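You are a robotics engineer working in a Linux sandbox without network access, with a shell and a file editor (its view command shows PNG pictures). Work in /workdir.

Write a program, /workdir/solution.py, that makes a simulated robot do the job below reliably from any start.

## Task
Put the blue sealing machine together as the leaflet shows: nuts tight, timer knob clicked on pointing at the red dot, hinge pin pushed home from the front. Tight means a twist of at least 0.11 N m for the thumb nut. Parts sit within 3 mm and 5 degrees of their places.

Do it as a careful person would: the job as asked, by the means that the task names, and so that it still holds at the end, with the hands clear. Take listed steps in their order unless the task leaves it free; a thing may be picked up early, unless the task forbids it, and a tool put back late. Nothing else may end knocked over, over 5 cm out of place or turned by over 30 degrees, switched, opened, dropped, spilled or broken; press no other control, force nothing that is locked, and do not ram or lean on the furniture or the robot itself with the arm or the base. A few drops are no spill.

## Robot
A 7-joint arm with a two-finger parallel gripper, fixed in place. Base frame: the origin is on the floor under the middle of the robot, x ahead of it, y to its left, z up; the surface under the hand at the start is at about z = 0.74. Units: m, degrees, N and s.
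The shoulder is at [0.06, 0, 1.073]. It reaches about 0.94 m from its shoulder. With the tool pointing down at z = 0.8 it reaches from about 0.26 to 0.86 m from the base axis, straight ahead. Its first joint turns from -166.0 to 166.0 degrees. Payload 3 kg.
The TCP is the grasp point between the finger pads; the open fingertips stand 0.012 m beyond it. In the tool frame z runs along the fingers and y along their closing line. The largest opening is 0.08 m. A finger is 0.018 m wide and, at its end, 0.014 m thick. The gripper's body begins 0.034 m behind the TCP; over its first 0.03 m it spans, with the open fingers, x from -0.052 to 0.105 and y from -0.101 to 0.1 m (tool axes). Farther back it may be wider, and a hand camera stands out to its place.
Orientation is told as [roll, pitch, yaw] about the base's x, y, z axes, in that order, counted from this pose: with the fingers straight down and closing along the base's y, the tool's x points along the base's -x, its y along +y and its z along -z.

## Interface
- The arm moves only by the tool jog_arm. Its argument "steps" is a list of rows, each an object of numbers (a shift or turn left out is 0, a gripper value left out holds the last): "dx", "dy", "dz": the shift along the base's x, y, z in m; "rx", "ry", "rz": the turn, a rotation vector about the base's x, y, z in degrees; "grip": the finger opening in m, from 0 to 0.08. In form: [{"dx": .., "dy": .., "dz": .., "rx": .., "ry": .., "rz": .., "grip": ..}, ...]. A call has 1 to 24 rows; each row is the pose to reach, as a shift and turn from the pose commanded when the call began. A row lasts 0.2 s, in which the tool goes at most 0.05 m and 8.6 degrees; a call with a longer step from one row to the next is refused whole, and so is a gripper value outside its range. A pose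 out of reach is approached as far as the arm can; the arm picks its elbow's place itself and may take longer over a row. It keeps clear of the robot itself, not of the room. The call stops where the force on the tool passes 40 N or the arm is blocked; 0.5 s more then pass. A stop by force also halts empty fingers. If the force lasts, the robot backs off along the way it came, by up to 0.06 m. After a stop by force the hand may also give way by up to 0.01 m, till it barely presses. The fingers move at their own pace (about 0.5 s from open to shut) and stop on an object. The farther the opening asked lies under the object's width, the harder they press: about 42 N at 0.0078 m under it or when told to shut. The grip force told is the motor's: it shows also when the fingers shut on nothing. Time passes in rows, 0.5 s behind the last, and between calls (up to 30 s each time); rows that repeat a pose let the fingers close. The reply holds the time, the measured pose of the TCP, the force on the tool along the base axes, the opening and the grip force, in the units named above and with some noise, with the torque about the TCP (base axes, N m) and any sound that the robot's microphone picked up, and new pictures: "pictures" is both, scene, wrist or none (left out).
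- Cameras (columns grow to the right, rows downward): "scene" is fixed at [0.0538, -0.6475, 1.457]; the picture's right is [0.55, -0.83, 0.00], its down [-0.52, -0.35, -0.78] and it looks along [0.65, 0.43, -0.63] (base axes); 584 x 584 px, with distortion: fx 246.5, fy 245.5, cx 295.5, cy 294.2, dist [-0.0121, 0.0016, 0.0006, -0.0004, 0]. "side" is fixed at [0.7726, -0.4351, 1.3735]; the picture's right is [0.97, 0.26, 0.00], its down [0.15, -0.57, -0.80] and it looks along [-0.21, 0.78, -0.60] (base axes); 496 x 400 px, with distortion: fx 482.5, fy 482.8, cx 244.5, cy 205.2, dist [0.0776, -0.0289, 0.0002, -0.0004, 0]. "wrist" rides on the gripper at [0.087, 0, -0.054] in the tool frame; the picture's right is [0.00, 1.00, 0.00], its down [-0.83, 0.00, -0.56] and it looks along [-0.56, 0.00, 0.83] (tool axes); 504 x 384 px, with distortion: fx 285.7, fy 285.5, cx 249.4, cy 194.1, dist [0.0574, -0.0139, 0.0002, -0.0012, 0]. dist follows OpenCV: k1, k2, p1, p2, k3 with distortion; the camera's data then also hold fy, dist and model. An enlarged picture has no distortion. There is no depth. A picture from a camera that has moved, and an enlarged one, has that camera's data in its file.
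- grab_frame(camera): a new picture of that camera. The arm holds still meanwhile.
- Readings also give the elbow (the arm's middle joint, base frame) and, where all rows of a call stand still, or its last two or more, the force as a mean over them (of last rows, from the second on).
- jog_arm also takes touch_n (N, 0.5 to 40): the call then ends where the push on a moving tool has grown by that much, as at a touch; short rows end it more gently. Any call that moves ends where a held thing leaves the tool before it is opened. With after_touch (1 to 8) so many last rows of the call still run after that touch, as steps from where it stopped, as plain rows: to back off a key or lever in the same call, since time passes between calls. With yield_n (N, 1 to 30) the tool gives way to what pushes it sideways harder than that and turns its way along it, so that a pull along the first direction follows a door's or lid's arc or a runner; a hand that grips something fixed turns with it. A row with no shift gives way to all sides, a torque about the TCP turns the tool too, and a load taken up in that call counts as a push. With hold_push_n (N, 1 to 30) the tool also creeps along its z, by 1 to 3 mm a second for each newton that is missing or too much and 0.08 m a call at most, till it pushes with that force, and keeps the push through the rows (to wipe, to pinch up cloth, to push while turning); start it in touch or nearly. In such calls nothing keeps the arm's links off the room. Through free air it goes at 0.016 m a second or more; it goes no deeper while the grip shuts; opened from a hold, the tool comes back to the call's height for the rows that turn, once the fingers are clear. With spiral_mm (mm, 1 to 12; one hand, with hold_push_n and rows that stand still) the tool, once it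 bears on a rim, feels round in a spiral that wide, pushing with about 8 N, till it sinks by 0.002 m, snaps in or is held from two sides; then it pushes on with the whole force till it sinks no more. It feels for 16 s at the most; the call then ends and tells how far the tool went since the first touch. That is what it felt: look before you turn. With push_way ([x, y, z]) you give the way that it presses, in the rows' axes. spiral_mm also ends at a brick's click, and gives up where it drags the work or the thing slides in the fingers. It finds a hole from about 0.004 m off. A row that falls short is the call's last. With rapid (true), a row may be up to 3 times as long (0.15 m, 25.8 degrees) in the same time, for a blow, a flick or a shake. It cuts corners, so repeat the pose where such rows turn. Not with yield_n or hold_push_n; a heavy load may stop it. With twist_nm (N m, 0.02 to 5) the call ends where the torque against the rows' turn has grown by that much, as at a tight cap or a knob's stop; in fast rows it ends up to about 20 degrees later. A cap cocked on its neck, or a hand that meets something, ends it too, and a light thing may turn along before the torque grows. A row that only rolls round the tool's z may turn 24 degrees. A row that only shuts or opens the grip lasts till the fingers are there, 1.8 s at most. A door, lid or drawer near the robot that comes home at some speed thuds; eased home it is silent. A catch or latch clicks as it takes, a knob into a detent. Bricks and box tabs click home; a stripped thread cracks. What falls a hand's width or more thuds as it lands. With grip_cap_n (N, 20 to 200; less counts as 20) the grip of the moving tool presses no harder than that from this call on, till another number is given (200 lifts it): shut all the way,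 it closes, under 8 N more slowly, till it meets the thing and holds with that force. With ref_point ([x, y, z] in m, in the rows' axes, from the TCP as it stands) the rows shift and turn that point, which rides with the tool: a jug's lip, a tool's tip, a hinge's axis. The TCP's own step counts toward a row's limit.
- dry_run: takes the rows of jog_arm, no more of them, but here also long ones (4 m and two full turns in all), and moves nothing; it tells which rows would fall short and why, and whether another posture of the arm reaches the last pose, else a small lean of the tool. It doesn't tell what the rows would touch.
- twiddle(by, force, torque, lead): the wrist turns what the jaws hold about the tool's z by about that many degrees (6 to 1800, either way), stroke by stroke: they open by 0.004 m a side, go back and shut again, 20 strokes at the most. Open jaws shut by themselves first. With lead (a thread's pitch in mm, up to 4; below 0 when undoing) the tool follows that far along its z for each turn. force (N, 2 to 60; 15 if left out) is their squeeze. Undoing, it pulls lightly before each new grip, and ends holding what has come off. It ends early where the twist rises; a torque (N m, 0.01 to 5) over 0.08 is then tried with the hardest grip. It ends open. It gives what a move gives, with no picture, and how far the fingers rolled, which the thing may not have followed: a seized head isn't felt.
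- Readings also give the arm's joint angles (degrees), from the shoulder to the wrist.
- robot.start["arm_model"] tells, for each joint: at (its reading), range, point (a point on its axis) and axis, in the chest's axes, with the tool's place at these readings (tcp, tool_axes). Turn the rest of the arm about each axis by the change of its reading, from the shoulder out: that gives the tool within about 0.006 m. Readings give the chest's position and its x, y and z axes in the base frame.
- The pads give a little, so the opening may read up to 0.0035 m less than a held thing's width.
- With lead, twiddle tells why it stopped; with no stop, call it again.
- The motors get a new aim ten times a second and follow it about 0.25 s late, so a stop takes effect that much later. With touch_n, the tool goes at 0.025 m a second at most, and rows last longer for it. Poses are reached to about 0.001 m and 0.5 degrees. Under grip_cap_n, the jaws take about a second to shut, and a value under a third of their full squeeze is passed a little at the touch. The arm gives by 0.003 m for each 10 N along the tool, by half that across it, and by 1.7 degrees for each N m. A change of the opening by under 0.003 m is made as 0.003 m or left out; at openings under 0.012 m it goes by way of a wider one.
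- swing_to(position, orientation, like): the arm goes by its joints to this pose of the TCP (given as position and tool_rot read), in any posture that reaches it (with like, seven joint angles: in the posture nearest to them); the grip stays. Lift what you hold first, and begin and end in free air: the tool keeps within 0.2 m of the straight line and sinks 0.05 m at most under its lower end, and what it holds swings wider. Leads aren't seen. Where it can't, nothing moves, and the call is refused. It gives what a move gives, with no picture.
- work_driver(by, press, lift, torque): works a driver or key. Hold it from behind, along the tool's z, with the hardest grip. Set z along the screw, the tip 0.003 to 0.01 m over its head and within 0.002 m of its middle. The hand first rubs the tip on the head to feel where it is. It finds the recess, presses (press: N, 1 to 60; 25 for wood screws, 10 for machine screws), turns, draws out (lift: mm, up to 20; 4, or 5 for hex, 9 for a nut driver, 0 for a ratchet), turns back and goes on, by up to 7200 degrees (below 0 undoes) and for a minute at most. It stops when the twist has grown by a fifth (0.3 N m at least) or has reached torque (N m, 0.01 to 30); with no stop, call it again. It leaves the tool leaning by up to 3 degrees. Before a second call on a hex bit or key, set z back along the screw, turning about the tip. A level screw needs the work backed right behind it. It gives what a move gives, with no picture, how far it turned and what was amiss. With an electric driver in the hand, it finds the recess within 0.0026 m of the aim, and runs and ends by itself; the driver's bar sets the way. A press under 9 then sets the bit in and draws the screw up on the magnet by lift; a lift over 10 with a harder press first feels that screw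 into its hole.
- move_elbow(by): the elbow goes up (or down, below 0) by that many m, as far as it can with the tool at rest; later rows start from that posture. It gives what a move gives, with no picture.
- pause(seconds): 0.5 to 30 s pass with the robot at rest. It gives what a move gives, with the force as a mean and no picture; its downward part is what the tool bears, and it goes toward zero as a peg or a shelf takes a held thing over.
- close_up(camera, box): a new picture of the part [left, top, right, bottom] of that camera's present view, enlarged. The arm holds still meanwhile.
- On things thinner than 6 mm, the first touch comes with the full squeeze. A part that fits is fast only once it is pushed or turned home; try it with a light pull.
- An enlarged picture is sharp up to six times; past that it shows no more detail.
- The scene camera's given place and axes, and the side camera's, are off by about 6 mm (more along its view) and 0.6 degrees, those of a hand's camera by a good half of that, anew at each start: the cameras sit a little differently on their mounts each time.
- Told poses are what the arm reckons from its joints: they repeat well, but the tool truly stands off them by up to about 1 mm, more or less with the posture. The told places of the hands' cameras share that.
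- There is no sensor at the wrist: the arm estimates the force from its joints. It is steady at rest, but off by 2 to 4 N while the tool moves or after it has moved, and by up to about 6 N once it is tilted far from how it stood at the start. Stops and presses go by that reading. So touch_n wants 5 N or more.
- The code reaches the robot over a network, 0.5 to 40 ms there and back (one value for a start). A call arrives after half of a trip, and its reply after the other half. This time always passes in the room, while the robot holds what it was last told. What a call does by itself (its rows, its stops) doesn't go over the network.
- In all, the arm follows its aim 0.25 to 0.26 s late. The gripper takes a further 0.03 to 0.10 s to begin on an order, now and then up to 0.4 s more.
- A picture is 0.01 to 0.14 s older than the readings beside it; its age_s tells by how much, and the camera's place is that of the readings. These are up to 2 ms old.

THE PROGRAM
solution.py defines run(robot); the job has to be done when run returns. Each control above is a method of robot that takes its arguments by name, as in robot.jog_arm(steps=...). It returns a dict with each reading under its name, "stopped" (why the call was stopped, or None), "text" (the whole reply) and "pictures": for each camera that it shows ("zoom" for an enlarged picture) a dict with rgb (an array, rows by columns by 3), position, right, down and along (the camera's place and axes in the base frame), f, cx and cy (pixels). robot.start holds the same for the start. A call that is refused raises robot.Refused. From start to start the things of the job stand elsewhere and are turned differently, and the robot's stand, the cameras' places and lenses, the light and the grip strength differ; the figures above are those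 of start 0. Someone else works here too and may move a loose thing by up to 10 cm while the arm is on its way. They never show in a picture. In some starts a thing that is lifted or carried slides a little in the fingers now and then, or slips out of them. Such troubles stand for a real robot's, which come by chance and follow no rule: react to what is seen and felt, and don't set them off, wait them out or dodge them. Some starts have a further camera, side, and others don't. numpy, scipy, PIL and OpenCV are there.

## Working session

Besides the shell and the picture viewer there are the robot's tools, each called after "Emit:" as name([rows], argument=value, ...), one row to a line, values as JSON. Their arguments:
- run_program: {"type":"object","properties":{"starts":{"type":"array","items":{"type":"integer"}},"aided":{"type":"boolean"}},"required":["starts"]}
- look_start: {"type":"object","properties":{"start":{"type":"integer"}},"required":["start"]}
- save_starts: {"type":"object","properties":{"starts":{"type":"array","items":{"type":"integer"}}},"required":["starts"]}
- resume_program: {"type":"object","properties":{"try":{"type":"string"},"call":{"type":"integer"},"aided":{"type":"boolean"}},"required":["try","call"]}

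Start 0 reads:
t: 0.0
position: [0.5322, -0.1088, 1.0591]
tool_rot: [0.0, 0.0, -0.1]
wrist_force: [0.0, 0.0, 0.0]
torque: [0.0, 0.0, 0.0]
grip_width: 0.08
finger_force: 0.1
joint angles: [11.5, -10.9, -23.6, 131.7, -5.1, 58.4, -9.0]
elbow: [0.081, -0.0289, 1.3981]
chest position: [0.0, 0.0002, 1.0732]
chest axes: [[1.0, 0.0, 0.0], [0.0, 1.0, 0.0], [0.0, 0.0, 1.0]]
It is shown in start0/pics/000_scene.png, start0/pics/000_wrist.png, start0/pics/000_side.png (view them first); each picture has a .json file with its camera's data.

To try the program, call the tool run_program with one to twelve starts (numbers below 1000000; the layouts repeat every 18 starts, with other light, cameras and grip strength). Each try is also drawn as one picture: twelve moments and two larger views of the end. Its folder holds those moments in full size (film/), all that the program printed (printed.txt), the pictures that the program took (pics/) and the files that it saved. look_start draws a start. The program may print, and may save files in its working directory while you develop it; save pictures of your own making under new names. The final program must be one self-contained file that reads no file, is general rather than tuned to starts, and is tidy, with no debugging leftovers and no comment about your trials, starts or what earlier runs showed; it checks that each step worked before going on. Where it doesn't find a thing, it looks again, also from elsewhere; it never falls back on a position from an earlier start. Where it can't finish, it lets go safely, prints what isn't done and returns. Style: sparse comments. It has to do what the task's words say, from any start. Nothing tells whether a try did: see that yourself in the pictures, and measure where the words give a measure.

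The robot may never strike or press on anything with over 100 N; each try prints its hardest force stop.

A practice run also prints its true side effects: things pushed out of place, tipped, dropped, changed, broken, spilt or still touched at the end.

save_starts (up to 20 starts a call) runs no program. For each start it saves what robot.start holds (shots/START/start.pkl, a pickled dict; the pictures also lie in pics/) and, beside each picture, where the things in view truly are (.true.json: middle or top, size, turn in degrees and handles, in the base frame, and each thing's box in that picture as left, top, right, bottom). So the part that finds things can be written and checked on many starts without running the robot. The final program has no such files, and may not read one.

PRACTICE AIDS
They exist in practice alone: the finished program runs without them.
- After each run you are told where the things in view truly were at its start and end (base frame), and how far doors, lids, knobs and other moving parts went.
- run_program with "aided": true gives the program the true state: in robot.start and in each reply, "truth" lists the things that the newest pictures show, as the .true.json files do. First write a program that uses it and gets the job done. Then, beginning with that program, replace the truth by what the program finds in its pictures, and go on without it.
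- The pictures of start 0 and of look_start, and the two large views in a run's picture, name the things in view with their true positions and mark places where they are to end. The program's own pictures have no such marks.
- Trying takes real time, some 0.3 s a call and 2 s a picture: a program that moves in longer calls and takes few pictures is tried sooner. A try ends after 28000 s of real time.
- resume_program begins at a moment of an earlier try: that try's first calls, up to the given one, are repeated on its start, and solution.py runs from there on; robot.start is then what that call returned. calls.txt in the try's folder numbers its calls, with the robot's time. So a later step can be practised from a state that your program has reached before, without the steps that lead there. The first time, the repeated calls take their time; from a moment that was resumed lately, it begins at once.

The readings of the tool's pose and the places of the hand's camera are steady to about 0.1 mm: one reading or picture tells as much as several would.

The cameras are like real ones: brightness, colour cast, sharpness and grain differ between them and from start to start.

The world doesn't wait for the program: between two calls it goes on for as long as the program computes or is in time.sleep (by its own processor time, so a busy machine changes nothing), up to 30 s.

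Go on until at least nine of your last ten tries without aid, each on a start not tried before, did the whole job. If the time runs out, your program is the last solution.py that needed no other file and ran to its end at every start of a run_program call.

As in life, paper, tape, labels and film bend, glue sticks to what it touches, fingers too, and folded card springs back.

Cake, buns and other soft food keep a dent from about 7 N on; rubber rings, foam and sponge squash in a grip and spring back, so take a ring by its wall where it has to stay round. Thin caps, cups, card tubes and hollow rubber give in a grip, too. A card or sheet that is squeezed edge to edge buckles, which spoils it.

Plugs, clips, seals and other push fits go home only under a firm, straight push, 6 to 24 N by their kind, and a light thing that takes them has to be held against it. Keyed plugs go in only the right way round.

```bash
cd /workdir && ls -laR . | head -50 && cat start0/pics/*.json; nproc; free -g; python3 -c "import cv2, scipy, numpy; print(cv2.__version__, scipy.__version__, numpy.__version__)"
```

```text
.:
total 16
drwxr-xr-x  4 agent agent 4096 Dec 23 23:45 .
drwxr-xr-x 22 root  root  4096 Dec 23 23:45 ..
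drwxr-xr-x  2 agent agent 4096 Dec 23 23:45 pics
drwxr-xr-x  3 agent agent 4096 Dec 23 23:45 start0

./pics:
total 8
drwxr-xr-x 2 agent agent 4096 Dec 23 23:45 .
drwxr-xr-x 4 agent agent 4096 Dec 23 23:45 ..

./start0:
total 12
drwxr-xr-x 3 agent agent 4096 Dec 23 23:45 .
drwxr-xr-x 4 agent agent 4096 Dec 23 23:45 ..
drwxr-xr-x 2 agent agent 4096 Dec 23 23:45 pics

./start0/pics:
total 1168
drwxr-xr-x 2 agent agent   4096 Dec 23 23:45 .
drwxr-xr-x 3 agent agent   4096 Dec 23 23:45 ..
-rw-r--r-- 1 agent agent    274 Jan  1  1970 000_scene.json
-rw-r--r-- 1 agent agent 546765 Jan  1  1970 000_scene.png
-rw-r--r-- 1 agent agent    277 Jan  1  1970 000_side.json
-rw-r--r-- 1 agent agent 313254 Jan  1  1970 000_side.png
-rw-r--r-- 1 agent agent    269 Jan  1  1970 000_wrist.json
-rw-r--r-- 1 agent agent 310615 Jan  1  1970 000_wrist.png
{"position": [0.0538, -0.6475, 1.457], "right": [0.5548, -0.832, 0.0], "down": [-0.5217, -0.3479, -0.779], "along": [0.6481, 0.4322, -0.627], "f": 246.5, "cx": 295.5, "cy": 294.2, "fy": 245.5, "dist": [-0.0121, 0.0016, 0.0006, -0.0004, 0], "model": "radial", "age_s": 0.136}{"position": [0.7726, -0.4351, 1.3735], "right": [0.9655, 0.2603, 0.0], "down": [0.1549, -0.5746, -0.8036], "along": [-0.2092, 0.7759, -0.5951], "f": 482.5, "cx": 244.5, "cy": 205.2, "fy": 482.8, "dist": [0.0776, -0.0289, 0.0002, -0.0004, 0], "model": "radial", "age_s": 0.117}{"position": [0.4444, -0.11, 1.1134], "right": [-0.0002, 1.0, -0.0001], "down": [0.8271, 0.0002, 0.562], "along": [0.562, 0.0, -0.8271], "f": 285.7, "cx": 249.4, "cy": 194.1, "fy": 285.5, "dist": [0.0574, -0.0139, 0.0002, -0.0012, 0], "model": "radial", "age_s": 0.132}2
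               total        used        free      shared  buff/cache   available
Mem:               3           0           3           0           0           3
Swap:              0           0           0
4.12.0 1.16.1 2.3.5
```

View /workdir/start0/pics/000_scene.png

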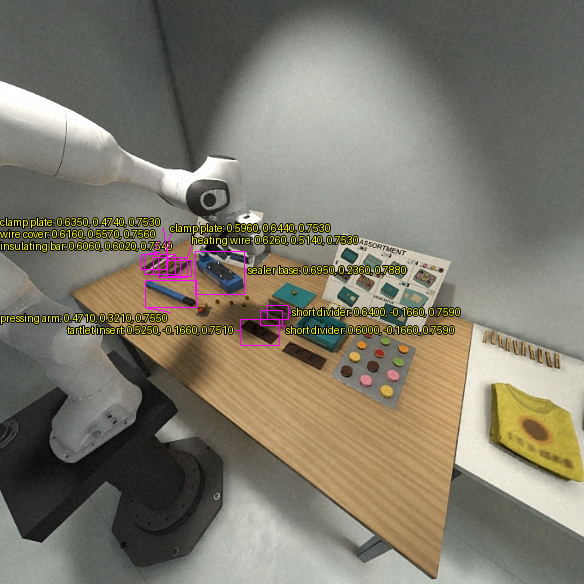

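View /workdir/start0/pics/000_wrist.png

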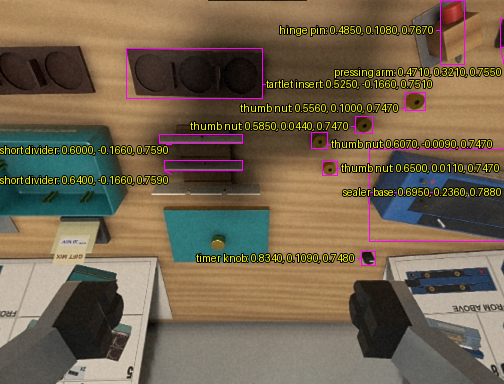

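View /workdir/start0/pics/000_side.png

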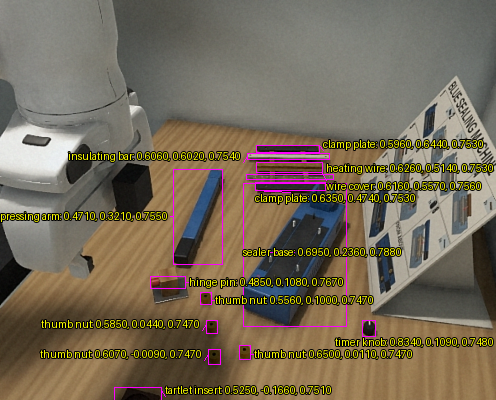

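Emit:
save_starts(starts=[0,1,2,3,4,5,6,7,8,9,10,11,12,13,14,15,16,17])

```text
shots/0: start.pkl, pics/000_scene.true.json, pics/000_wrist.true.json, pics/000_side.true.json
shots/1: start.pkl, pics/000_scene.true.json, pics/000_wrist.true.json, pics/000_side.true.json
shots/2: start.pkl, pics/000_scene.true.json, pics/000_wrist.true.json, pics/000_side.true.json
shots/3: start.pkl, pics/000_scene.true.json, pics/000_wrist.true.json, pics/000_side.true.json
shots/4: start.pkl, pics/000_scene.true.json, pics/000_wrist.true.json, pics/000_side.true.json
shots/5: start.pkl, pics/000_scene.true.json, pics/000_wrist.true.json, pics/000_side.true.json
shots/6: start.pkl, pics/000_scene.true.json, pics/000_wrist.true.json, pics/000_side.true.json
shots/7: start.pkl, pics/000_scene.true.json, pics/000_wrist.true.json, pics/000_side.true.json
shots/8: start.pkl, pics/000_scene.true.json, pics/000_wrist.true.json, pics/000_side.true.json
shots/9: start.pkl, pics/000_scene.true.json, pics/000_wrist.true.json, pics/000_side.true.json
shots/10: start.pkl, pics/000_scene.true.json, pics/000_wrist.true.json, pics/000_side.true.json
shots/11: start.pkl, pics/000_scene.true.json, pics/000_wrist.true.json, pics/000_side.true.json
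shots/12: start.pkl, pics/000_scene.true.json, pics/000_wrist.true.json, pics/000_side.true.json
shots/13: start.pkl, pics/000_scene.true.json, pics/000_wrist.true.json, pics/000_side.true.json
shots/14: start.pkl, pics/000_scene.true.json, pics/000_wrist.true.json, pics/000_side.true.json
shots/15: start.pkl, pics/000_scene.true.json, pics/000_wrist.true.json, pics/000_side.true.json
shots/16: start.pkl, pics/000_scene.true.json, pics/000_wrist.true.json, pics/000_side.true.json
shots/17: start.pkl, pics/000_scene.true.json, pics/000_wrist.true.json, pics/000_side.true.json
```

```bash
cd /workdir && ls shots/0 shots/0/pics; cat shots/0/pics/000_scene.true.json; echo; cat shots/0/pics/000_side.true.json; echo; python3 -c "
import pickle
d=pickle.load(open('shots/0/start.pkl','rb'))
for k,v in d.items():
    if k=='pictures':
        for c,p in v.items():
            print(c,{a:(b if a!='rgb' else b.shape) for a,b in p.items()})
    else: print(k,v)
"
```

```text
shots/0:
pics
start.pkl

shots/0/pics:
000_scene.json
000_scene.png
000_scene.true.json
000_side.json
000_side.png
000_side.true.json
000_wrist.json
000_wrist.png
000_wrist.true.json
{"time_s": 0.0, "things": [{"name": "sealer base", "centre": [0.695, 0.236, 0.788], "size": [0.3, 0.085, 0.097], "yaw": -102.0, "tilt": 0, "foot_top_z": [0.74, 0.837], "box": [195, 251, 244, 294]}, {"name": "insulating bar", "centre": [0.606, 0.602, 0.754], "size": [0.206, 0.014, 0.005], "yaw": 13.0, "tilt": 0, "foot_top_z": [0.752, 0.757], "box": [144, 254, 175, 274]}, {"name": "heating wire", "centre": [0.626, 0.514, 0.753], "size": [0.206, 0.012, 0.002], "yaw": 13.0, "tilt": 0, "foot_top_z": [0.752, 0.754], "box": [158, 257, 187, 277]}, {"name": "wire cover", "centre": [0.616, 0.557, 0.756], "size": [0.16, 0.039, 0.009], "yaw":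 13.0, "tilt": 0, "foot_top_z": [0.752, 0.761], "box": [153, 257, 180, 274]}, {"name": "clamp plate", "centre": [0.596, 0.644, 0.753], "size": [0.16, 0.024, 0.003], "yaw": 13.0, "tilt": 0, "foot_top_z": [0.752, 0.755], "box": [141, 254, 166, 269]}, {"name": "clamp plate", "centre": [0.635, 0.474, 0.753], "size": [0.16, 0.024, 0.003], "yaw": 13.0, "tilt": 0, "foot_top_z": [0.752, 0.755], "box": [167, 260, 191, 276]}, {"name": "pressing arm", "centre": [0.471, 0.321, 0.755], "size": [0.307, 0.029, 0.031], "yaw": -85.0, "tilt": 0, "foot_top_z": [0.74, 0.77], "box": [145, 280, 196, 307]}, {"name": "hinge pin", "centre": [0.485, 0.108, 0.767], "size": [0.016, 0.016, 0.06], "yaw": -60.0, "tilt": 90, "foot_top_z": [0.757, 0.777]}, {"name": "thumb nut", "centre": [0.556, 0.1, 0.747], "size": [0.018, 0.018, 0.015], "yaw": 87.0, "tilt": 0, "foot_top_z": [0.74, 0.755]}, {"name": "thumb nut", "centre": [0.585, 0.044, 0.747], "size": [0.018, 0.018, 0.015], "yaw": 86.0, "tilt": 0, "foot_top_z": [0.74, 0.755]}, {"name": "thumb nut", "centre": [0.65, 0.011, 0.747], "size": [0.018, 0.018, 0.015], "yaw": 88.0, "tilt": 0, "foot_top_z": [0.74, 0.755]}, {"name": "thumb nut", "centre": [0.607, -0.009, 0.747], "size": [0.018, 0.018, 0.015], "yaw": 116.0, "tilt": 0, "foot_top_z": [0.74, 0.755]}, {"name": "timer knob", "centre": [0.834, 0.109, 0.748], "size": [0.019, 0.019, 0.017], "yaw": -80.0, "tilt": 0, "foot_top_z": [0.74, 0.757]}, {"name": "short divider", "centre": [0.6, -0.166, 0.759], "size": [0.105, 0.002, 0.026], "yaw": -90.0, "tilt": 0, "foot_top_z": [0.746, 0.772], "box": [260, 310, 282, 325]}, {"name": "tartlet insert", "centre": [0.525, -0.166, 0.751], "size": [0.154, 0.05, 0.023], "yaw": -91.0, "tilt": 0, "foot_top_z": [0.74, 0.763], "box": [240, 319, 279, 345]}, {"name": "short divider",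 "centre": [0.64, -0.166, 0.759], "size": [0.105, 0.002, 0.026], "yaw": -90.0, "tilt": 0, "foot_top_z": [0.746, 0.772], "box": [267, 305, 288, 319]}]}
{"time_s": 0.0, "things": [{"name": "sealer base", "centre": [0.695, 0.236, 0.788], "size": [0.3, 0.085, 0.097], "yaw": -102.0, "tilt": 0, "foot_top_z": [0.74, 0.837], "box": [243, 183, 346, 326]}, {"name": "insulating bar", "centre": [0.606, 0.602, 0.754], "size": [0.206, 0.014, 0.005], "yaw": 13.0, "tilt": 0, "foot_top_z": [0.752, 0.757], "box": [247, 153, 329, 159]}, {"name": "heating wire", "centre": [0.626, 0.514, 0.753], "size": [0.206, 0.012, 0.002], "yaw": 13.0, "tilt": 0, "foot_top_z": [0.752, 0.754], "box": [246, 174, 333, 179]}, {"name": "wire cover", "centre": [0.616, 0.557, 0.756], "size": [0.16, 0.039, 0.009], "yaw": 13.0, "tilt": 0, "foot_top_z": [0.752, 0.761], "box": [256, 162, 322, 172]}, {"name": "clamp plate", "centre": [0.596, 0.644, 0.753], "size": [0.16, 0.024, 0.003], "yaw": 13.0, "tilt": 0, "foot_top_z": [0.752, 0.755], "box": [256, 145, 319, 152]}, {"name": "clamp plate", "centre": [0.635, 0.474, 0.753], "size": [0.16, 0.024, 0.003], "yaw": 13.0, "tilt": 0, "foot_top_z": [0.752, 0.755], "box": [255, 182, 325, 190]}, {"name": "pressing arm", "centre": [0.471, 0.321, 0.755], "size": [0.307, 0.029, 0.031], "yaw": -85.0, "tilt": 0, "foot_top_z": [0.74, 0.77], "box": [173, 169, 222, 264]}, {"name": "hinge pin", "centre": [0.485, 0.108, 0.767], "size": [0.016, 0.016, 0.06], "yaw": -60.0, "tilt": 90, "foot_top_z": [0.757, 0.777], "box": [150, 276, 185, 288]}, {"name": "thumb nut", "centre": [0.556, 0.1, 0.747], "size": [0.018, 0.018, 0.015], "yaw": 87.0, "tilt": 0, "foot_top_z": [0.74, 0.755], "box": [200, 292, 211, 304]}, {"name": "thumb nut", "centre": [0.585, 0.044, 0.747], "size": [0.018, 0.018, 0.015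], "yaw": 86.0, "tilt": 0, "foot_top_z": [0.74, 0.755], "box": [206, 320, 217, 333]}, {"name": "thumb nut", "centre": [0.65, 0.011, 0.747], "size": [0.018, 0.018, 0.015], "yaw": 88.0, "tilt": 0, "foot_top_z": [0.74, 0.755], "box": [239, 345, 250, 359]}, {"name": "thumb nut", "centre": [0.607, -0.009, 0.747], "size": [0.018, 0.018, 0.015], "yaw": 116.0, "tilt": 0, "foot_top_z": [0.74, 0.755], "box": [208, 349, 220, 364]}, {"name": "timer knob", "centre": [0.834, 0.109, 0.748], "size": [0.019, 0.019, 0.017], "yaw": -80.0, "tilt": 0, "foot_top_z": [0.74, 0.757], "box": [362, 320, 375, 336]}, {"name": "short divider", "centre": [0.6, -0.166, 0.759], "size": [0.105, 0.002, 0.026], "yaw": -90.0, "tilt": 0, "foot_top_z": [0.746, 0.772]}, {"name": "tartlet insert", "centre": [0.525, -0.166, 0.751], "size": [0.154, 0.05, 0.023], "yaw": -91.0, "tilt": 0, "foot_top_z": [0.74, 0.763], "box": [114, 387, 161, 412]}, {"name": "short divider", "centre": [0.64, -0.166, 0.759], "size": [0.105, 0.002, 0.026], "yaw": -90.0, "tilt": 0, "foot_top_z": [0.746, 0.772]}]}
stopped None
text t: 0.0
position: [0.5322, -0.1088, 1.0591]
tool_rot: [0.0, 0.0, -0.1]
wrist_force: [0.0, 0.0, 0.0]
torque: [0.0, 0.0, 0.0]
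grip_width: 0.08
finger_force: 0.1
joint angles: [11.5, -10.9, -23.6, 131.7, -5.1, 58.4, -9.0]
elbow: [0.081, -0.0289, 1.3981]
chest position: [0.0, 0.0002, 1.0732]
chest axes: [[1.0, 0.0, 0.0], [0.0, 1.0, 0.0], [0.0, 0.0, 1.0]]
t 0.0
position [0.5322, -0.1088, 1.0591]
tool_rot [0.0, 0.0, -0.1]
wrist_force [0.0, 0.0, 0.0]
torque [0.0, 0.0, 0.0]
grip_width 0.08
finger_force 0.1
joint angles [11.5, -10.9, -23.6, 131.7, -5.1, 58.4, -9.0]
elbow [0.081, -0.0289, 1.3981]
chest position [0.0, 0.0002, 1.0732]
chest axes [[1.0, 0.0, 0.0], [0.0, 1.0, 0.0], [0.0, 0.0, 1.0]]
scene {'position': array([ 0.0538, -0.6475,  1.457 ]), 'right': array([ 0.5548, -0.832 ,  0.    ]), 'down': array([-0.5217, -0.3479, -0.779 ]), 'along': array([ 0.6481,  0.4322, -0.627 ]), 'f': 246.5, 'cx': 295.5, 'cy': 294.2, 'fy': 245.5, 'dist': array([-0.0121,  0.0016,  0.0006, -0.0004,  0.    ]), 'model': 'radial', 'age_s': 0.136, 'rgb': (584, 584, 3)}
wrist {'position': array([ 0.4444, -0.11  ,  1.1134]), 'right': array([-2.e-04,  1.e+00, -1.e-04]), 'down': array([8.271e-01, 2.000e-04, 5.620e-01]), 'along': array([ 0.562 ,  0.    , -0.8271]), 'f': 285.7, 'cx': 249.4, 'cy': 194.1, 'fy': 285.5, 'dist': array([ 0.0574, -0.0139,  0.0002, -0.0012,  0.    ]), 'model': 'radial', 'age_s': 0.132, 'rgb': (384, 504, 3)}
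side {'position': array([ 0.7726, -0.4351,  1.3735]), 'right': array([0.9655, 0.2603, 0.    ]), 'down': array([ 0.1549, -0.5746, -0.8036]), 'along': array([-0.2092,  0.7759, -0.5951]), 'f': 482.5, 'cx': 244.5, 'cy': 205.2, 'fy': 482.8, 'dist': array([ 0.0776, -0.0289,  0.0002, -0.0004,  0.    ]), 'model': 'radial', 'age_s': 0.117, 'rgb': (400, 496, 3)}
arm_model {'at': [11.49, -10.88, -23.58, 131.71, -5.07, 58.42, -8.99], 'range': [[-164.0, 164.0], [-99.0, 99.0], [-164.0, 164.0], [6.0, 174.0], [-164.0, 164.0], [-33.0, 179.0], [-209.0, 119.0]], 'point': [[0.06, 0.0, 0.0], [0.06, 0.0, 0.0], [0.0016, -0.0119, 0.3103], [0.0809, -0.0294, 0.3246], [0.4452, -0.0948, 0.1932], [0.4452, -0.0948, 0.1932], [0.5321, -0.1086, 0.0862]], 'axis': [[0.0, 0.0, 1.0], [-0.1992, 0.98, 0.0], [-0.1849, -0.0376, 0.982], [0.2023, 0.9764, 0.0755], [0.8409, -0.1337, -0.5243], [0.1571, 0.9876, 0.0002], [-0.0007, 0.0003, -1.0]], 'slides': [False, False, False, False, False, False, False], 'tcp': [0.532, -0.1085, -0.0138], 'tool_axes': [[-1.0, 0.0009, 0.0007], [0.0009, 1.0, 0.0003], [-0.0007, 0.0003, -1.0]]}
```

```bash
cd /workdir && python3 -c "
import json,pickle
for s in range(18):
    seen={}
    for c in ['scene','side','wrist']:
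        try: d=json.load(open(f'shots/{s}/pics/000_{c}.true.json'))
        except: continue
        for t in d['things']:
            seen[(t['name'],tuple(t['centre']))]=t
    st=pickle.load(open(f'shots/{s}/start.pkl','rb'))
    print('---',s,st['position'],st['tool_rot'],list(st['pictures']),st['pictures']['scene']['position'], st['chest position'])
    for k,t in seen.items():
        print('  ',t['name'],t['centre'],t['size'],t['yaw'],t['tilt'],{a:b for a,b in t.items() if a not in ('name','centre','size','yaw','tilt','box','foot_top_z')})
" | grep -v -e divider -e tartlet | cut -c1-130 | head -150
```

```text
--- 0 [0.5322, -0.1088, 1.0591] [0.0, 0.0, -0.1] ['scene', 'wrist', 'side'] [ 0.0538 -0.6475  1.457 ] [0.0, 0.0002, 1.0732]
   sealer base [0.695, 0.236, 0.788] [0.3, 0.085, 0.097] -102.0 0 {}
   insulating bar [0.606, 0.602, 0.754] [0.206, 0.014, 0.005] 13.0 0 {}
   heating wire [0.626, 0.514, 0.753] [0.206, 0.012, 0.002] 13.0 0 {}
   wire cover [0.616, 0.557, 0.756] [0.16, 0.039, 0.009] 13.0 0 {}
   clamp plate [0.596, 0.644, 0.753] [0.16, 0.024, 0.003] 13.0 0 {}
   clamp plate [0.635, 0.474, 0.753] [0.16, 0.024, 0.003] 13.0 0 {}
   pressing arm [0.471, 0.321, 0.755] [0.307, 0.029, 0.031] -85.0 0 {}
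   hinge pin [0.485, 0.108, 0.767] [0.016, 0.016, 0.06] -60.0 90 {}
   thumb nut [0.556, 0.1, 0.747] [0.018, 0.018, 0.015] 87.0 0 {}
   thumb nut [0.585, 0.044, 0.747] [0.018, 0.018, 0.015] 86.0 0 {}
   thumb nut [0.65, 0.011, 0.747] [0.018, 0.018, 0.015] 88.0 0 {}
   thumb nut [0.607, -0.009, 0.747] [0.018, 0.018, 0.015] 116.0 0 {}
   timer knob [0.834, 0.109, 0.748] [0.019, 0.019, 0.017] -80.0 0 {}
--- 1 [0.4127, -0.1267, 1.0248] [0.0, 0.0, 0.1] ['scene', 'wrist', 'side'] [ 0.4016 -0.6449  1.2983] [-0.0, 0.0, 1.0731]
   sealer base [0.793, 0.1, 0.788] [0.3, 0.085, 0.097] -88.0 0 {}
   insulating bar [0.72, 0.46, 0.754] [0.206, 0.014, 0.005] -7.0 0 {}
   heating wire [0.71, 0.369, 0.753] [0.206, 0.012, 0.002] -7.0 0 {}
   wire cover [0.715, 0.414, 0.756] [0.16, 0.039, 0.009] -7.0 0 {}
   clamp plate [0.726, 0.503, 0.753] [0.16, 0.024, 0.003] -7.0 0 {}
   clamp plate [0.705, 0.329, 0.753] [0.16, 0.024, 0.003] -7.0 0 {}
   pressing arm [0.57, 0.099, 0.755] [0.307, 0.029, 0.031] -131.0 0 {}
   hinge pin [0.582, -0.143, 0.767] [0.016, 0.016, 0.06] -75.0 90 {}
   thumb nut [0.599, -0.064, 0.747] [0.018, 0.018, 0.015] -91.0 0 {}
   thumb nut [0.646, -0.158, 0.747] [0.018, 0.018, 0.015] 78.0 0 {}
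   thumb nut [0.654, -0.099, 0.747] [0.018, 0.018, 0.015] 115.0 0 {}
   thumb nut [0.71, -0.068, 0.747] [0.018, 0.018, 0.015] 89.0 0 {}
   timer knob [0.784, -0.103, 0.748] [0.019, 0.019, 0.017] -63.0 0 {}
   pin block [0.583, -0.143, 0.761] [0.05, 0.06, 0.042] -75.0 0 {}
--- 2 [0.0479, 0.4527, 1.0925] [0.0, 0.0, 0.0] ['scene', 'wrist', 'side'] [0.3987 0.6477 1.456 ] [-0.0002, -0.0001, 1.073]
   sealer base [0.446, 0.659, 0.788] [0.3, 0.085, 0.097] -48.0 0 {}
   insulating bar [0.132, 0.749, 0.754] [0.206, 0.014, 0.005] 48.0 0 {}
   heating wire [0.2, 0.688, 0.753] [0.206, 0.012, 0.002] 48.0 0 {}
   wire cover [0.167, 0.718, 0.756] [0.16, 0.039, 0.009] 48.0 0 {}
   clamp plate [0.101, 0.778, 0.753] [0.16, 0.024, 0.003] 48.0 0 {}
   clamp plate [0.23, 0.661, 0.753] [0.16, 0.024, 0.003] 48.0 0 {}
   pressing arm [0.295, 0.504, 0.755] [0.307, 0.029, 0.031] -165.0 0 {}
   hinge pin [0.508, 0.438, 0.767] [0.016, 0.016, 0.06] -66.0 90 {}
   thumb nut [0.425, 0.448, 0.747] [0.018, 0.018, 0.015] 140.0 0 {}
   thumb nut [0.571, 0.372, 0.747] [0.018, 0.018, 0.015] 155.0 0 {}
   thumb nut [0.667, 0.583, 0.747] [0.018, 0.018, 0.015] 104.0 0 {}
   thumb nut [0.621, 0.597, 0.747] [0.018, 0.018, 0.015] -119.0 0 {}
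   timer knob [0.67, 0.511, 0.748] [0.019, 0.019, 0.017] 34.0 0 {}
--- 3 [0.4287, 0.3327, 1.0802] [-0.2, 0.0, 0.3] ['scene', 'wrist', 'side'] [ 0.0572 -0.4924  1.4559] [0.0002, 0.0002, 1.0728]
   sealer base [0.491, 0.127, 0.788] [0.3, 0.085, 0.097] 84.0 0 {}
   insulating bar [0.652, 0.52, 0.754] [0.206, 0.014, 0.005] -14.0 0 {}
   heating wire [0.629, 0.431, 0.753] [0.206, 0.012, 0.002] -14.0 0 {}
   wire cover [0.64, 0.475, 0.756] [0.16, 0.039, 0.009] -14.0 0 {}
   clamp plate [0.663, 0.561, 0.753] [0.16, 0.024, 0.003] -14.0 0 {}
   clamp plate [0.619, 0.392, 0.753] [0.16, 0.024, 0.003] -14.0 0 {}
   pressing arm [0.753, 0.168, 0.755] [0.307, 0.029, 0.031] -111.0 0 {}
   hinge pin [0.615, 0.004, 0.767] [0.016, 0.016, 0.06] -72.0 90 {}
   thumb nut [0.654, 0.08, 0.747] [0.018, 0.018, 0.015] 65.0 0 {}
   thumb nut [0.687, -0.069, 0.747] [0.018, 0.018, 0.015] 78.0 0 {}
   thumb nut [0.737, -0.012, 0.747] [0.018, 0.018, 0.015] 21.0 0 {}
   thumb nut [0.855, -0.072, 0.747] [0.018, 0.018, 0.015] 123.0 0 {}
   timer knob [0.891, -0.029, 0.748] [0.019, 0.019, 0.017] -171.0 0 {}
   parts rest [0.641, 0.476, 0.746] [0.19, 0.092, 0.012] -104.0 0 {}
--- 4 [0.416, -0.0056, 1.1019] [0.0, 0.0, 0.0] ['scene', 'wrist', 'side'] [ 0.4005 -0.4967  1.4558] [-0.0, -0.0001, 1.073]
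   sealer base [0.709, 0.1, 0.788] [0.3, 0.085, 0.097] -91.0 0 {}
   insulating bar [0.667, 0.455, 0.754] [0.206, 0.014, 0.005] 16.0 0 {}
   heating wire [0.691, 0.368, 0.753] [0.206, 0.012, 0.002] 16.0 0 {}
   wire cover [0.679, 0.411, 0.756] [0.16, 0.039, 0.009] 16.0 0 {}
   clamp plate [0.655, 0.497, 0.753] [0.16, 0.024, 0.003] 16.0 0 {}
   clamp plate [0.702, 0.328, 0.753] [0.16, 0.024, 0.003] 16.0 0 {}
   pressing arm [0.513, 0.088, 0.755] [0.307, 0.029, 0.031] -131.0 0 {}
   hinge pin [0.593, -0.178, 0.767] [0.016, 0.016, 0.06] -69.0 90 {}
   thumb nut [0.628, -0.109, 0.747] [0.018, 0.018, 0.015] 96.0 0 {}
   thumb nut [0.575, -0.119, 0.747] [0.018, 0.018, 0.015] 93.0 0 {}
   thumb nut [0.866, -0.073, 0.747] [0.018, 0.018, 0.015] 100.0 0 {}
   thumb nut [0.756, -0.139, 0.747] [0.018, 0.018, 0.015] 92.0 0 {}
   timer knob [0.908, -0.072, 0.748] [0.019, 0.019, 0.017] -72.0 0 {}
   pin block [0.594, -0.179, 0.761] [0.05, 0.06, 0.042] -69.0 0 {}
--- 5 [0.4768, -0.0916, 1.0321] [0.0, -0.1, 0.1] ['scene', 'wrist', 'side'] [ 0.0522 -0.495   1.2986] [-0.0, 0.0, 1.0729]
   sealer base [0.743, 0.34, 0.788] [0.3, 0.085, 0.097] -90.0 0 {}
   insulating bar [0.561, 0.641, 0.754] [0.206, 0.014, 0.005] -10.0 0 {}
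   heating wire [0.545, 0.552, 0.753] [0.206, 0.012, 0.002] -10.0 0 {}
   wire cover [0.553, 0.596, 0.756] [0.16, 0.039, 0.009] -10.0 0 {}
   clamp plate [0.568, 0.684, 0.753] [0.16, 0.024, 0.003] -10.0 0 {}
   clamp plate [0.538, 0.511, 0.753] [0.16, 0.024, 0.003] -10.0 0 {}
   pressing arm [0.523, 0.291, 0.755] [0.307, 0.029, 0.031] 143.0 0 {}
   hinge pin [0.53, 0.13, 0.767] [0.016, 0.016, 0.06] -102.0 90 {}
   thumb nut [0.61, 0.142, 0.747] [0.018, 0.018, 0.015] 164.0 0 {}
   thumb nut [0.591, 0.06, 0.747] [0.018, 0.018, 0.015] 100.0 0 {}
   thumb nut [0.804, 0.147, 0.747] [0.018, 0.018, 0.015] 110.0 0 {}
   thumb nut [0.653, 0.07, 0.747] [0.018, 0.018, 0.015] 84.0 0 {}
   timer knob [0.727, 0.139, 0.748] [0.019, 0.019, 0.017] -65.0 0 {}
--- 6 [0.3982, 0.3374, 1.0904] [0.0, 0.1, 0.0] ['scene', 'wrist', 'side'] [ 0.2226 -0.4966  1.4567] [-0.0, -0.0001, 1.073]
   sealer base [0.758, 0.059, 0.788] [0.3, 0.085, 0.097] -89.0 0 {}
   insulating bar [0.735, 0.402, 0.754] [0.206, 0.014, 0.005] -23.0 0 {}
   heating wire [0.7, 0.318, 0.753] [0.206, 0.012, 0.002] -23.0 0 {}
   wire cover [0.718, 0.36, 0.756] [0.16, 0.039, 0.009] -23.0 0 {}
   clamp plate [0.752, 0.442, 0.753] [0.16, 0.024, 0.003] -23.0 0 {}
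   clamp plate [0.684, 0.28, 0.753] [0.16, 0.024, 0.003] -23.0 0 {}
   pressing arm [0.582, 0.055, 0.755] [0.307, 0.029, 0.031] -80.0 0 {}
   hinge pin [0.526, -0.192, 0.767] [0.016, 0.016, 0.06] -81.0 90 {}
   thumb nut [0.647, -0.16, 0.747] [0.018, 0.018, 0.015] 109.0 0 {}
   thumb nut [0.743, -0.134, 0.747] [0.018, 0.018, 0.015] 102.0 0 {}
   thumb nut [0.604, -0.144, 0.747] [0.018, 0.018, 0.015] 23.0 0 {}
   thumb nut [0.67, -0.099, 0.747] [0.018, 0.018, 0.015] -153.0 0 {}
   timer knob [0.819, -0.189, 0.748] [0.019, 0.019, 0.017] -16.0 0 {}
--- 7 [0.4849, -0.0127, 1.0183] [0.0, 0.0, 0.0] ['scene', 'wrist', 'side'] [ 0.0526 -0.6464  1.2969] [-0.0001, -0.0, 1.073]
   sealer base [0.782, 0.079, 0.788] [0.3, 0.085, 0.097] -89.0 0 {}
   insulating bar [0.679, 0.445, 0.754] [0.206, 0.014, 0.005] 0.0 0 {}
   heating wire [0.679, 0.354, 0.753] [0.206, 0.012, 0.002] 0.0 0 {}
   wire cover [0.679, 0.399, 0.756] [0.16, 0.039, 0.009] 0.0 0 {}
   clamp plate [0.679, 0.488, 0.753] [0.16, 0.024, 0.003] 0.0 0 {}
   clamp plate [0.679, 0.313, 0.753] [0.16, 0.024, 0.003] 0.0 0 {}
   pressing arm [0.603, 0.085, 0.755] [0.307, 0.029, 0.031] -69.0 0 {}
   hinge pin [0.579, -0.148, 0.767] [0.016, 0.016, 0.06] -113.0 90 {}
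   thumb nut [0.674, -0.11, 0.747] [0.018, 0.018, 0.015] 99.0 0 {}
   thumb nut [0.719, -0.212, 0.747] [0.018, 0.018, 0.015] 93.0 0 {}
   thumb nut [0.722, -0.104, 0.747] [0.018, 0.018, 0.015] -110.0 0 {}
   thumb nut [0.667, -0.149, 0.747] [0.018, 0.018, 0.015] 136.0 0 {}
   timer knob [0.828, -0.133, 0.748] [0.019, 0.019, 0.017] 178.0 0 {}
   pin block [0.579, -0.149, 0.761] [0.05, 0.06, 0.042] -113.0 0 {}
--- 8 [0.3806, 0.311, 1.012] [0.0, 0.0, 0.0] ['scene', 'wrist', 'side'] [ 0.4014 -0.6449  1.4588] [0.0, -0.0, 1.073]
   sealer base [0.799, 0.281, 0.788] [0.3, 0.085, 0.097] -97.0 0 {}
   insulating bar [0.609, 0.618, 0.754] [0.206, 0.014, 0.005] 4.0 0 {}
   heating wire [0.615, 0.527, 0.753] [0.206, 0.012, 0.002] 4.0 0 {}
   wire cover [0.612, 0.572, 0.756] [0.16, 0.039, 0.009] 4.0 0 {}
   clamp plate [0.606, 0.661, 0.753] [0.16, 0.024, 0.003] 4.0 0 {}
   clamp plate [0.618, 0.487, 0.753] [0.16, 0.024, 0.003] 4.0 0 {}
   pressing arm [0.637, 0.286, 0.755] [0.307, 0.029, 0.031] -70.0 0 {}
   hinge pin [0.564, 0.074, 0.767] [0.016, 0.016, 0.06] -101.0 90 {}
   thumb nut [0.665, 0.098, 0.747] [0.018, 0.018, 0.015] 92.0 0 {}
   thumb nut [0.682, -0.025, 0.747] [0.018, 0.018, 0.015] 137.0 0 {}
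   thumb nut [0.723, 0.076, 0.747] [0.018, 0.018, 0.015] 102.0 0 {}
   thumb nut [0.626, 0.106, 0.747] [0.018, 0.018, 0.015] 103.0 0 {}
   timer knob [0.822, 0.041, 0.748] [0.019, 0.019, 0.017] -9.0 0 {}
   pin block [0.564, 0.073, 0.761] [0.05, 0.06, 0.042] -101.0 0 {}
   parts rest [0.612, 0.573, 0.746] [0.19, 0.092, 0.012] -86.0 0 {}
--- 9 [0.3888, 0.1302, 1.0499] [-0.1, -0.1, 0.2] ['scene', 'wrist', 'side'] [0.4003 0.4981 1.4557] [0.0, 0.0002, 1.0731]
   sealer base [0.698, 0.146, 0.788] [0.3, 0.085, 0.097] -76.0 0 {}
   insulating bar [0.623, 0.508, 0.754] [0.206, 0.014, 0.005] -16.0 0 {}
   heating wire [0.597, 0.421, 0.753] [0.206, 0.012, 0.002] -16.0 0 {}
   wire cover [0.61, 0.464, 0.756] [0.16, 0.039, 0.009] -16.0 0 {}
   clamp plate [0.635, 0.55, 0.753] [0.16, 0.024, 0.003] -16.0 0 {}
   clamp plate [0.586, 0.382, 0.753] [0.16, 0.024, 0.003] -16.0 0 {}
   pressing arm [0.538, 0.13, 0.755] [0.307, 0.029, 0.031] -93.0 0 {}
   hinge pin [0.461, -0.023, 0.767] [0.016, 0.016, 0.06] -109.0 90 {}
   thumb nut [0.595, -0.027, 0.747] [0.018, 0.018, 0.015] 80.0 0 {}
   thumb nut [0.596, -0.089, 0.747] [0.018, 0.018, 0.015] -95.0 0 {}
   thumb nut [0.802, 0.032, 0.747] [0.018, 0.018, 0.015] 90.0 0 {}
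   thumb nut [0.632, -0.085, 0.747] [0.018, 0.018, 0.015] 83.0 0 {}
   timer knob [0.779, -0.129, 0.748] [0.019, 0.019, 0.017] 132.0 0 {}
   pin block [0.461, -0.023, 0.761] [0.05, 0.06, 0.042] -109.0 0 {}
--- 10 [0.3409, -0.2135, 1.0878] [0.0, 0.1, 0.1] ['scene', 'wrist', 'side'] [ 0.4006 -0.4951  1.2975] [0.0001, 0.0001, 1.0731]
   sealer base [0.794, 0.184, 0.788] [0.3, 0.085, 0.097] -97.0 0 {}
   insulating bar [0.642, 0.549, 0.754] [0.206, 0.014, 0.005] 5.0 0 {}
```

```bash
cd /workdir && python3 -c "
from PIL import Image
W=Image.new('RGB',(496*3,400*3))
for i in range(9):
    im=Image.open(f'shots/{i}/pics/000_side.png'); print(im.size)
    W.paste(im.resize((496,400)),((i%3)*496,(i//3)*400))
W.save('pics/m1.png')
"
```

```text
(496, 400)
(496, 400)
(496, 400)
(496, 400)
(496, 400)
(496, 400)
(496, 400)
(496, 400)
(496, 400)
```

View /workdir/pics/m1.png

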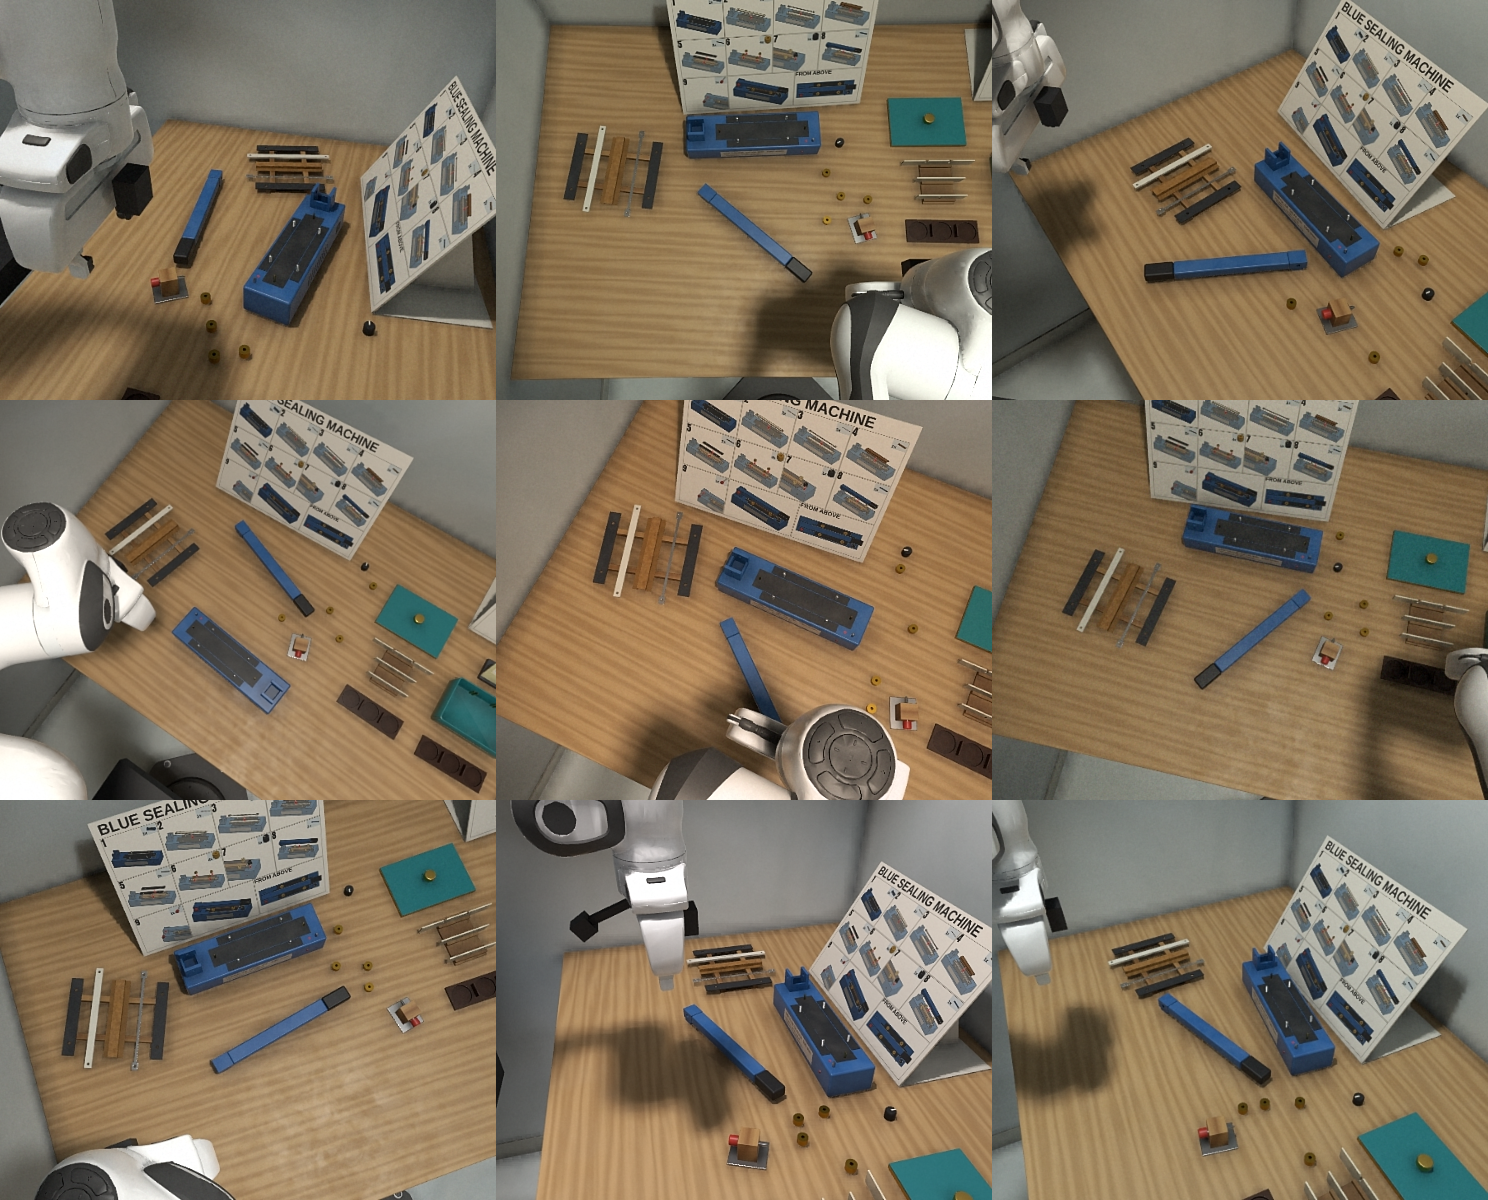

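```bash
cd /workdir && python3 -c "
import json,pickle
for s in range(10,18):
    seen={}
    for c in ['scene','side','wrist']:
        try: d=json.load(open(f'shots/{s}/pics/000_{c}.true.json'))
        except: continue
        for t in d['things']:
            seen[(t['name'],tuple(t['centre']))]=t
    st=pickle.load(open(f'shots/{s}/start.pkl','rb'))
    print('---',s,st['position'],st['pictures']['scene']['position'])
    print('; '.join(f\"{t['name']} {t['centre'][:2]} {t['yaw']}\" for k,t in seen.items() if t['name'] in ('sealer base','wire cover','pressing arm','hinge pin','thumb nut','timer knob') or 'leaf' in t['name']))
"
python3 -c "
from PIL import Image
W=Image.new('RGB',(496*3,400*3))
for i in range(9):
    im=Image.open(f'shots/{i+9}/pics/000_side.png')
    W.paste(im.resize((496,400)),((i%3)*496,(i//3)*400))
W.save('pics/m1.png')
"
```

```text
--- 10 [0.3409, -0.2135, 1.0878] [ 0.4006 -0.4951  1.2975]
sealer base [0.794, 0.184] -97.0; wire cover [0.646, 0.503] 5.0; pressing arm [0.531, 0.234] -138.0; hinge pin [0.495, 0.053] -57.0; thumb nut [0.698, 0.11] 67.0; thumb nut [0.62, -0.066] 64.0; thumb nut [0.704, 0.063] 94.0; thumb nut [0.608, -0.011] 76.0; timer knob [0.79, -0.028] -17.0
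--- 11 [0.4831, 0.1183, 1.009] [ 0.2217 -0.6457  1.297 ]
sealer base [0.798, -0.021] -91.0; wire cover [0.776, 0.318] -7.0; pressing arm [0.624, -0.034] -92.0; hinge pin [0.504, -0.139] -83.0; thumb nut [0.678, -0.176] 74.0; thumb nut [0.66, -0.274] 88.0; thumb nut [0.836, -0.201] 78.0; thumb nut [0.711, -0.304] 125.0; timer knob [0.73, -0.246] 150.0
--- 12 [0.3977, 0.2778, 1.0881] [ 0.2227 -0.6451  1.2989]
sealer base [0.735, 0.113] -93.0; wire cover [0.714, 0.443] -22.0; pressing arm [0.497, 0.192] -150.0; hinge pin [0.515, -0.019] -112.0; thumb nut [0.586, -0.005] 93.0; thumb nut [0.508, -0.095] 78.0; thumb nut [0.629, -0.099] 93.0; thumb nut [0.815, -0.065] 79.0; timer knob [0.737, -0.1] 9.0
--- 13 [0.3638, -0.1763, 1.0259] [ 0.4014 -0.4978  1.4558]
sealer base [0.711, 0.101] 80.0; wire cover [0.677, 0.411] 7.0; pressing arm [0.567, 0.076] 95.0; hinge pin [0.542, -0.138] -113.0; thumb nut [0.687, -0.093] 98.0; thumb nut [0.799, -0.178] 98.0; thumb nut [0.739, -0.096] 60.0; thumb nut [0.711, -0.207] 120.0; timer knob [0.83, -0.134] -11.0
--- 14 [0.4244, 0.2347, 1.0764] [ 0.0519 -0.4954  1.4576]
sealer base [0.778, 0.097] -102.0; wire cover [0.755, 0.39] -1.0; pressing arm [0.603, 0.093] -66.0; hinge pin [0.68, -0.217] -88.0; thumb nut [0.625, -0.098] 63.0; thumb nut [0.572, -0.129] 108.0; thumb nut [0.682, -0.144] 105.0; thumb nut [0.724, -0.114] 126.0; timer knob [0.813, -0.094] -65.0
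--- 15 [0.3878, 0.2184, 1.087] [ 0.4014 -0.4959  1.4567]
sealer base [0.697, 0.226] -98.0; wire cover [0.63, 0.549] 7.0; pressing arm [0.458, 0.278] -159.0; hinge pin [0.507, 0.024] -102.0; thumb nut [0.564, 0.106] 126.0; thumb nut [0.621, 0.029] 118.0; thumb nut [0.69, 0.044] 69.0; thumb nut [0.672, -0.023] 114.0; timer knob [0.801, 0.049] -155.0
--- 16 [0.4629, 0.0572, 1.0397] [ 0.2203 -0.4942  1.3002]
sealer base [0.744, 0.343] 92.0; wire cover [0.567, 0.617] 2.0; pressing arm [0.519, 0.348] -145.0; hinge pin [0.517, 0.188] -114.0; thumb nut [0.649, 0.206] 94.0; thumb nut [0.616, 0.108] 84.0; thumb nut [0.627, 0.159] 88.0; thumb nut [0.574, 0.115] 43.0; timer knob [0.716, 0.086] -82.0
--- 17 [0.3359, 0.3493, 1.079] [0.4009 0.4979 1.4558]
sealer base [0.721, 0.131] -101.0; wire cover [0.64, 0.465] 21.0; pressing arm [0.546, 0.151] -83.0; hinge pin [0.452, 0.013] -96.0; thumb nut [0.6, -0.07] 85.0; thumb nut [0.491, -0.083] -97.0; thumb nut [0.616, 0.011] 86.0; thumb nut [0.708, -0.133] 124.0; timer knob [0.791, -0.075] 100.0
```

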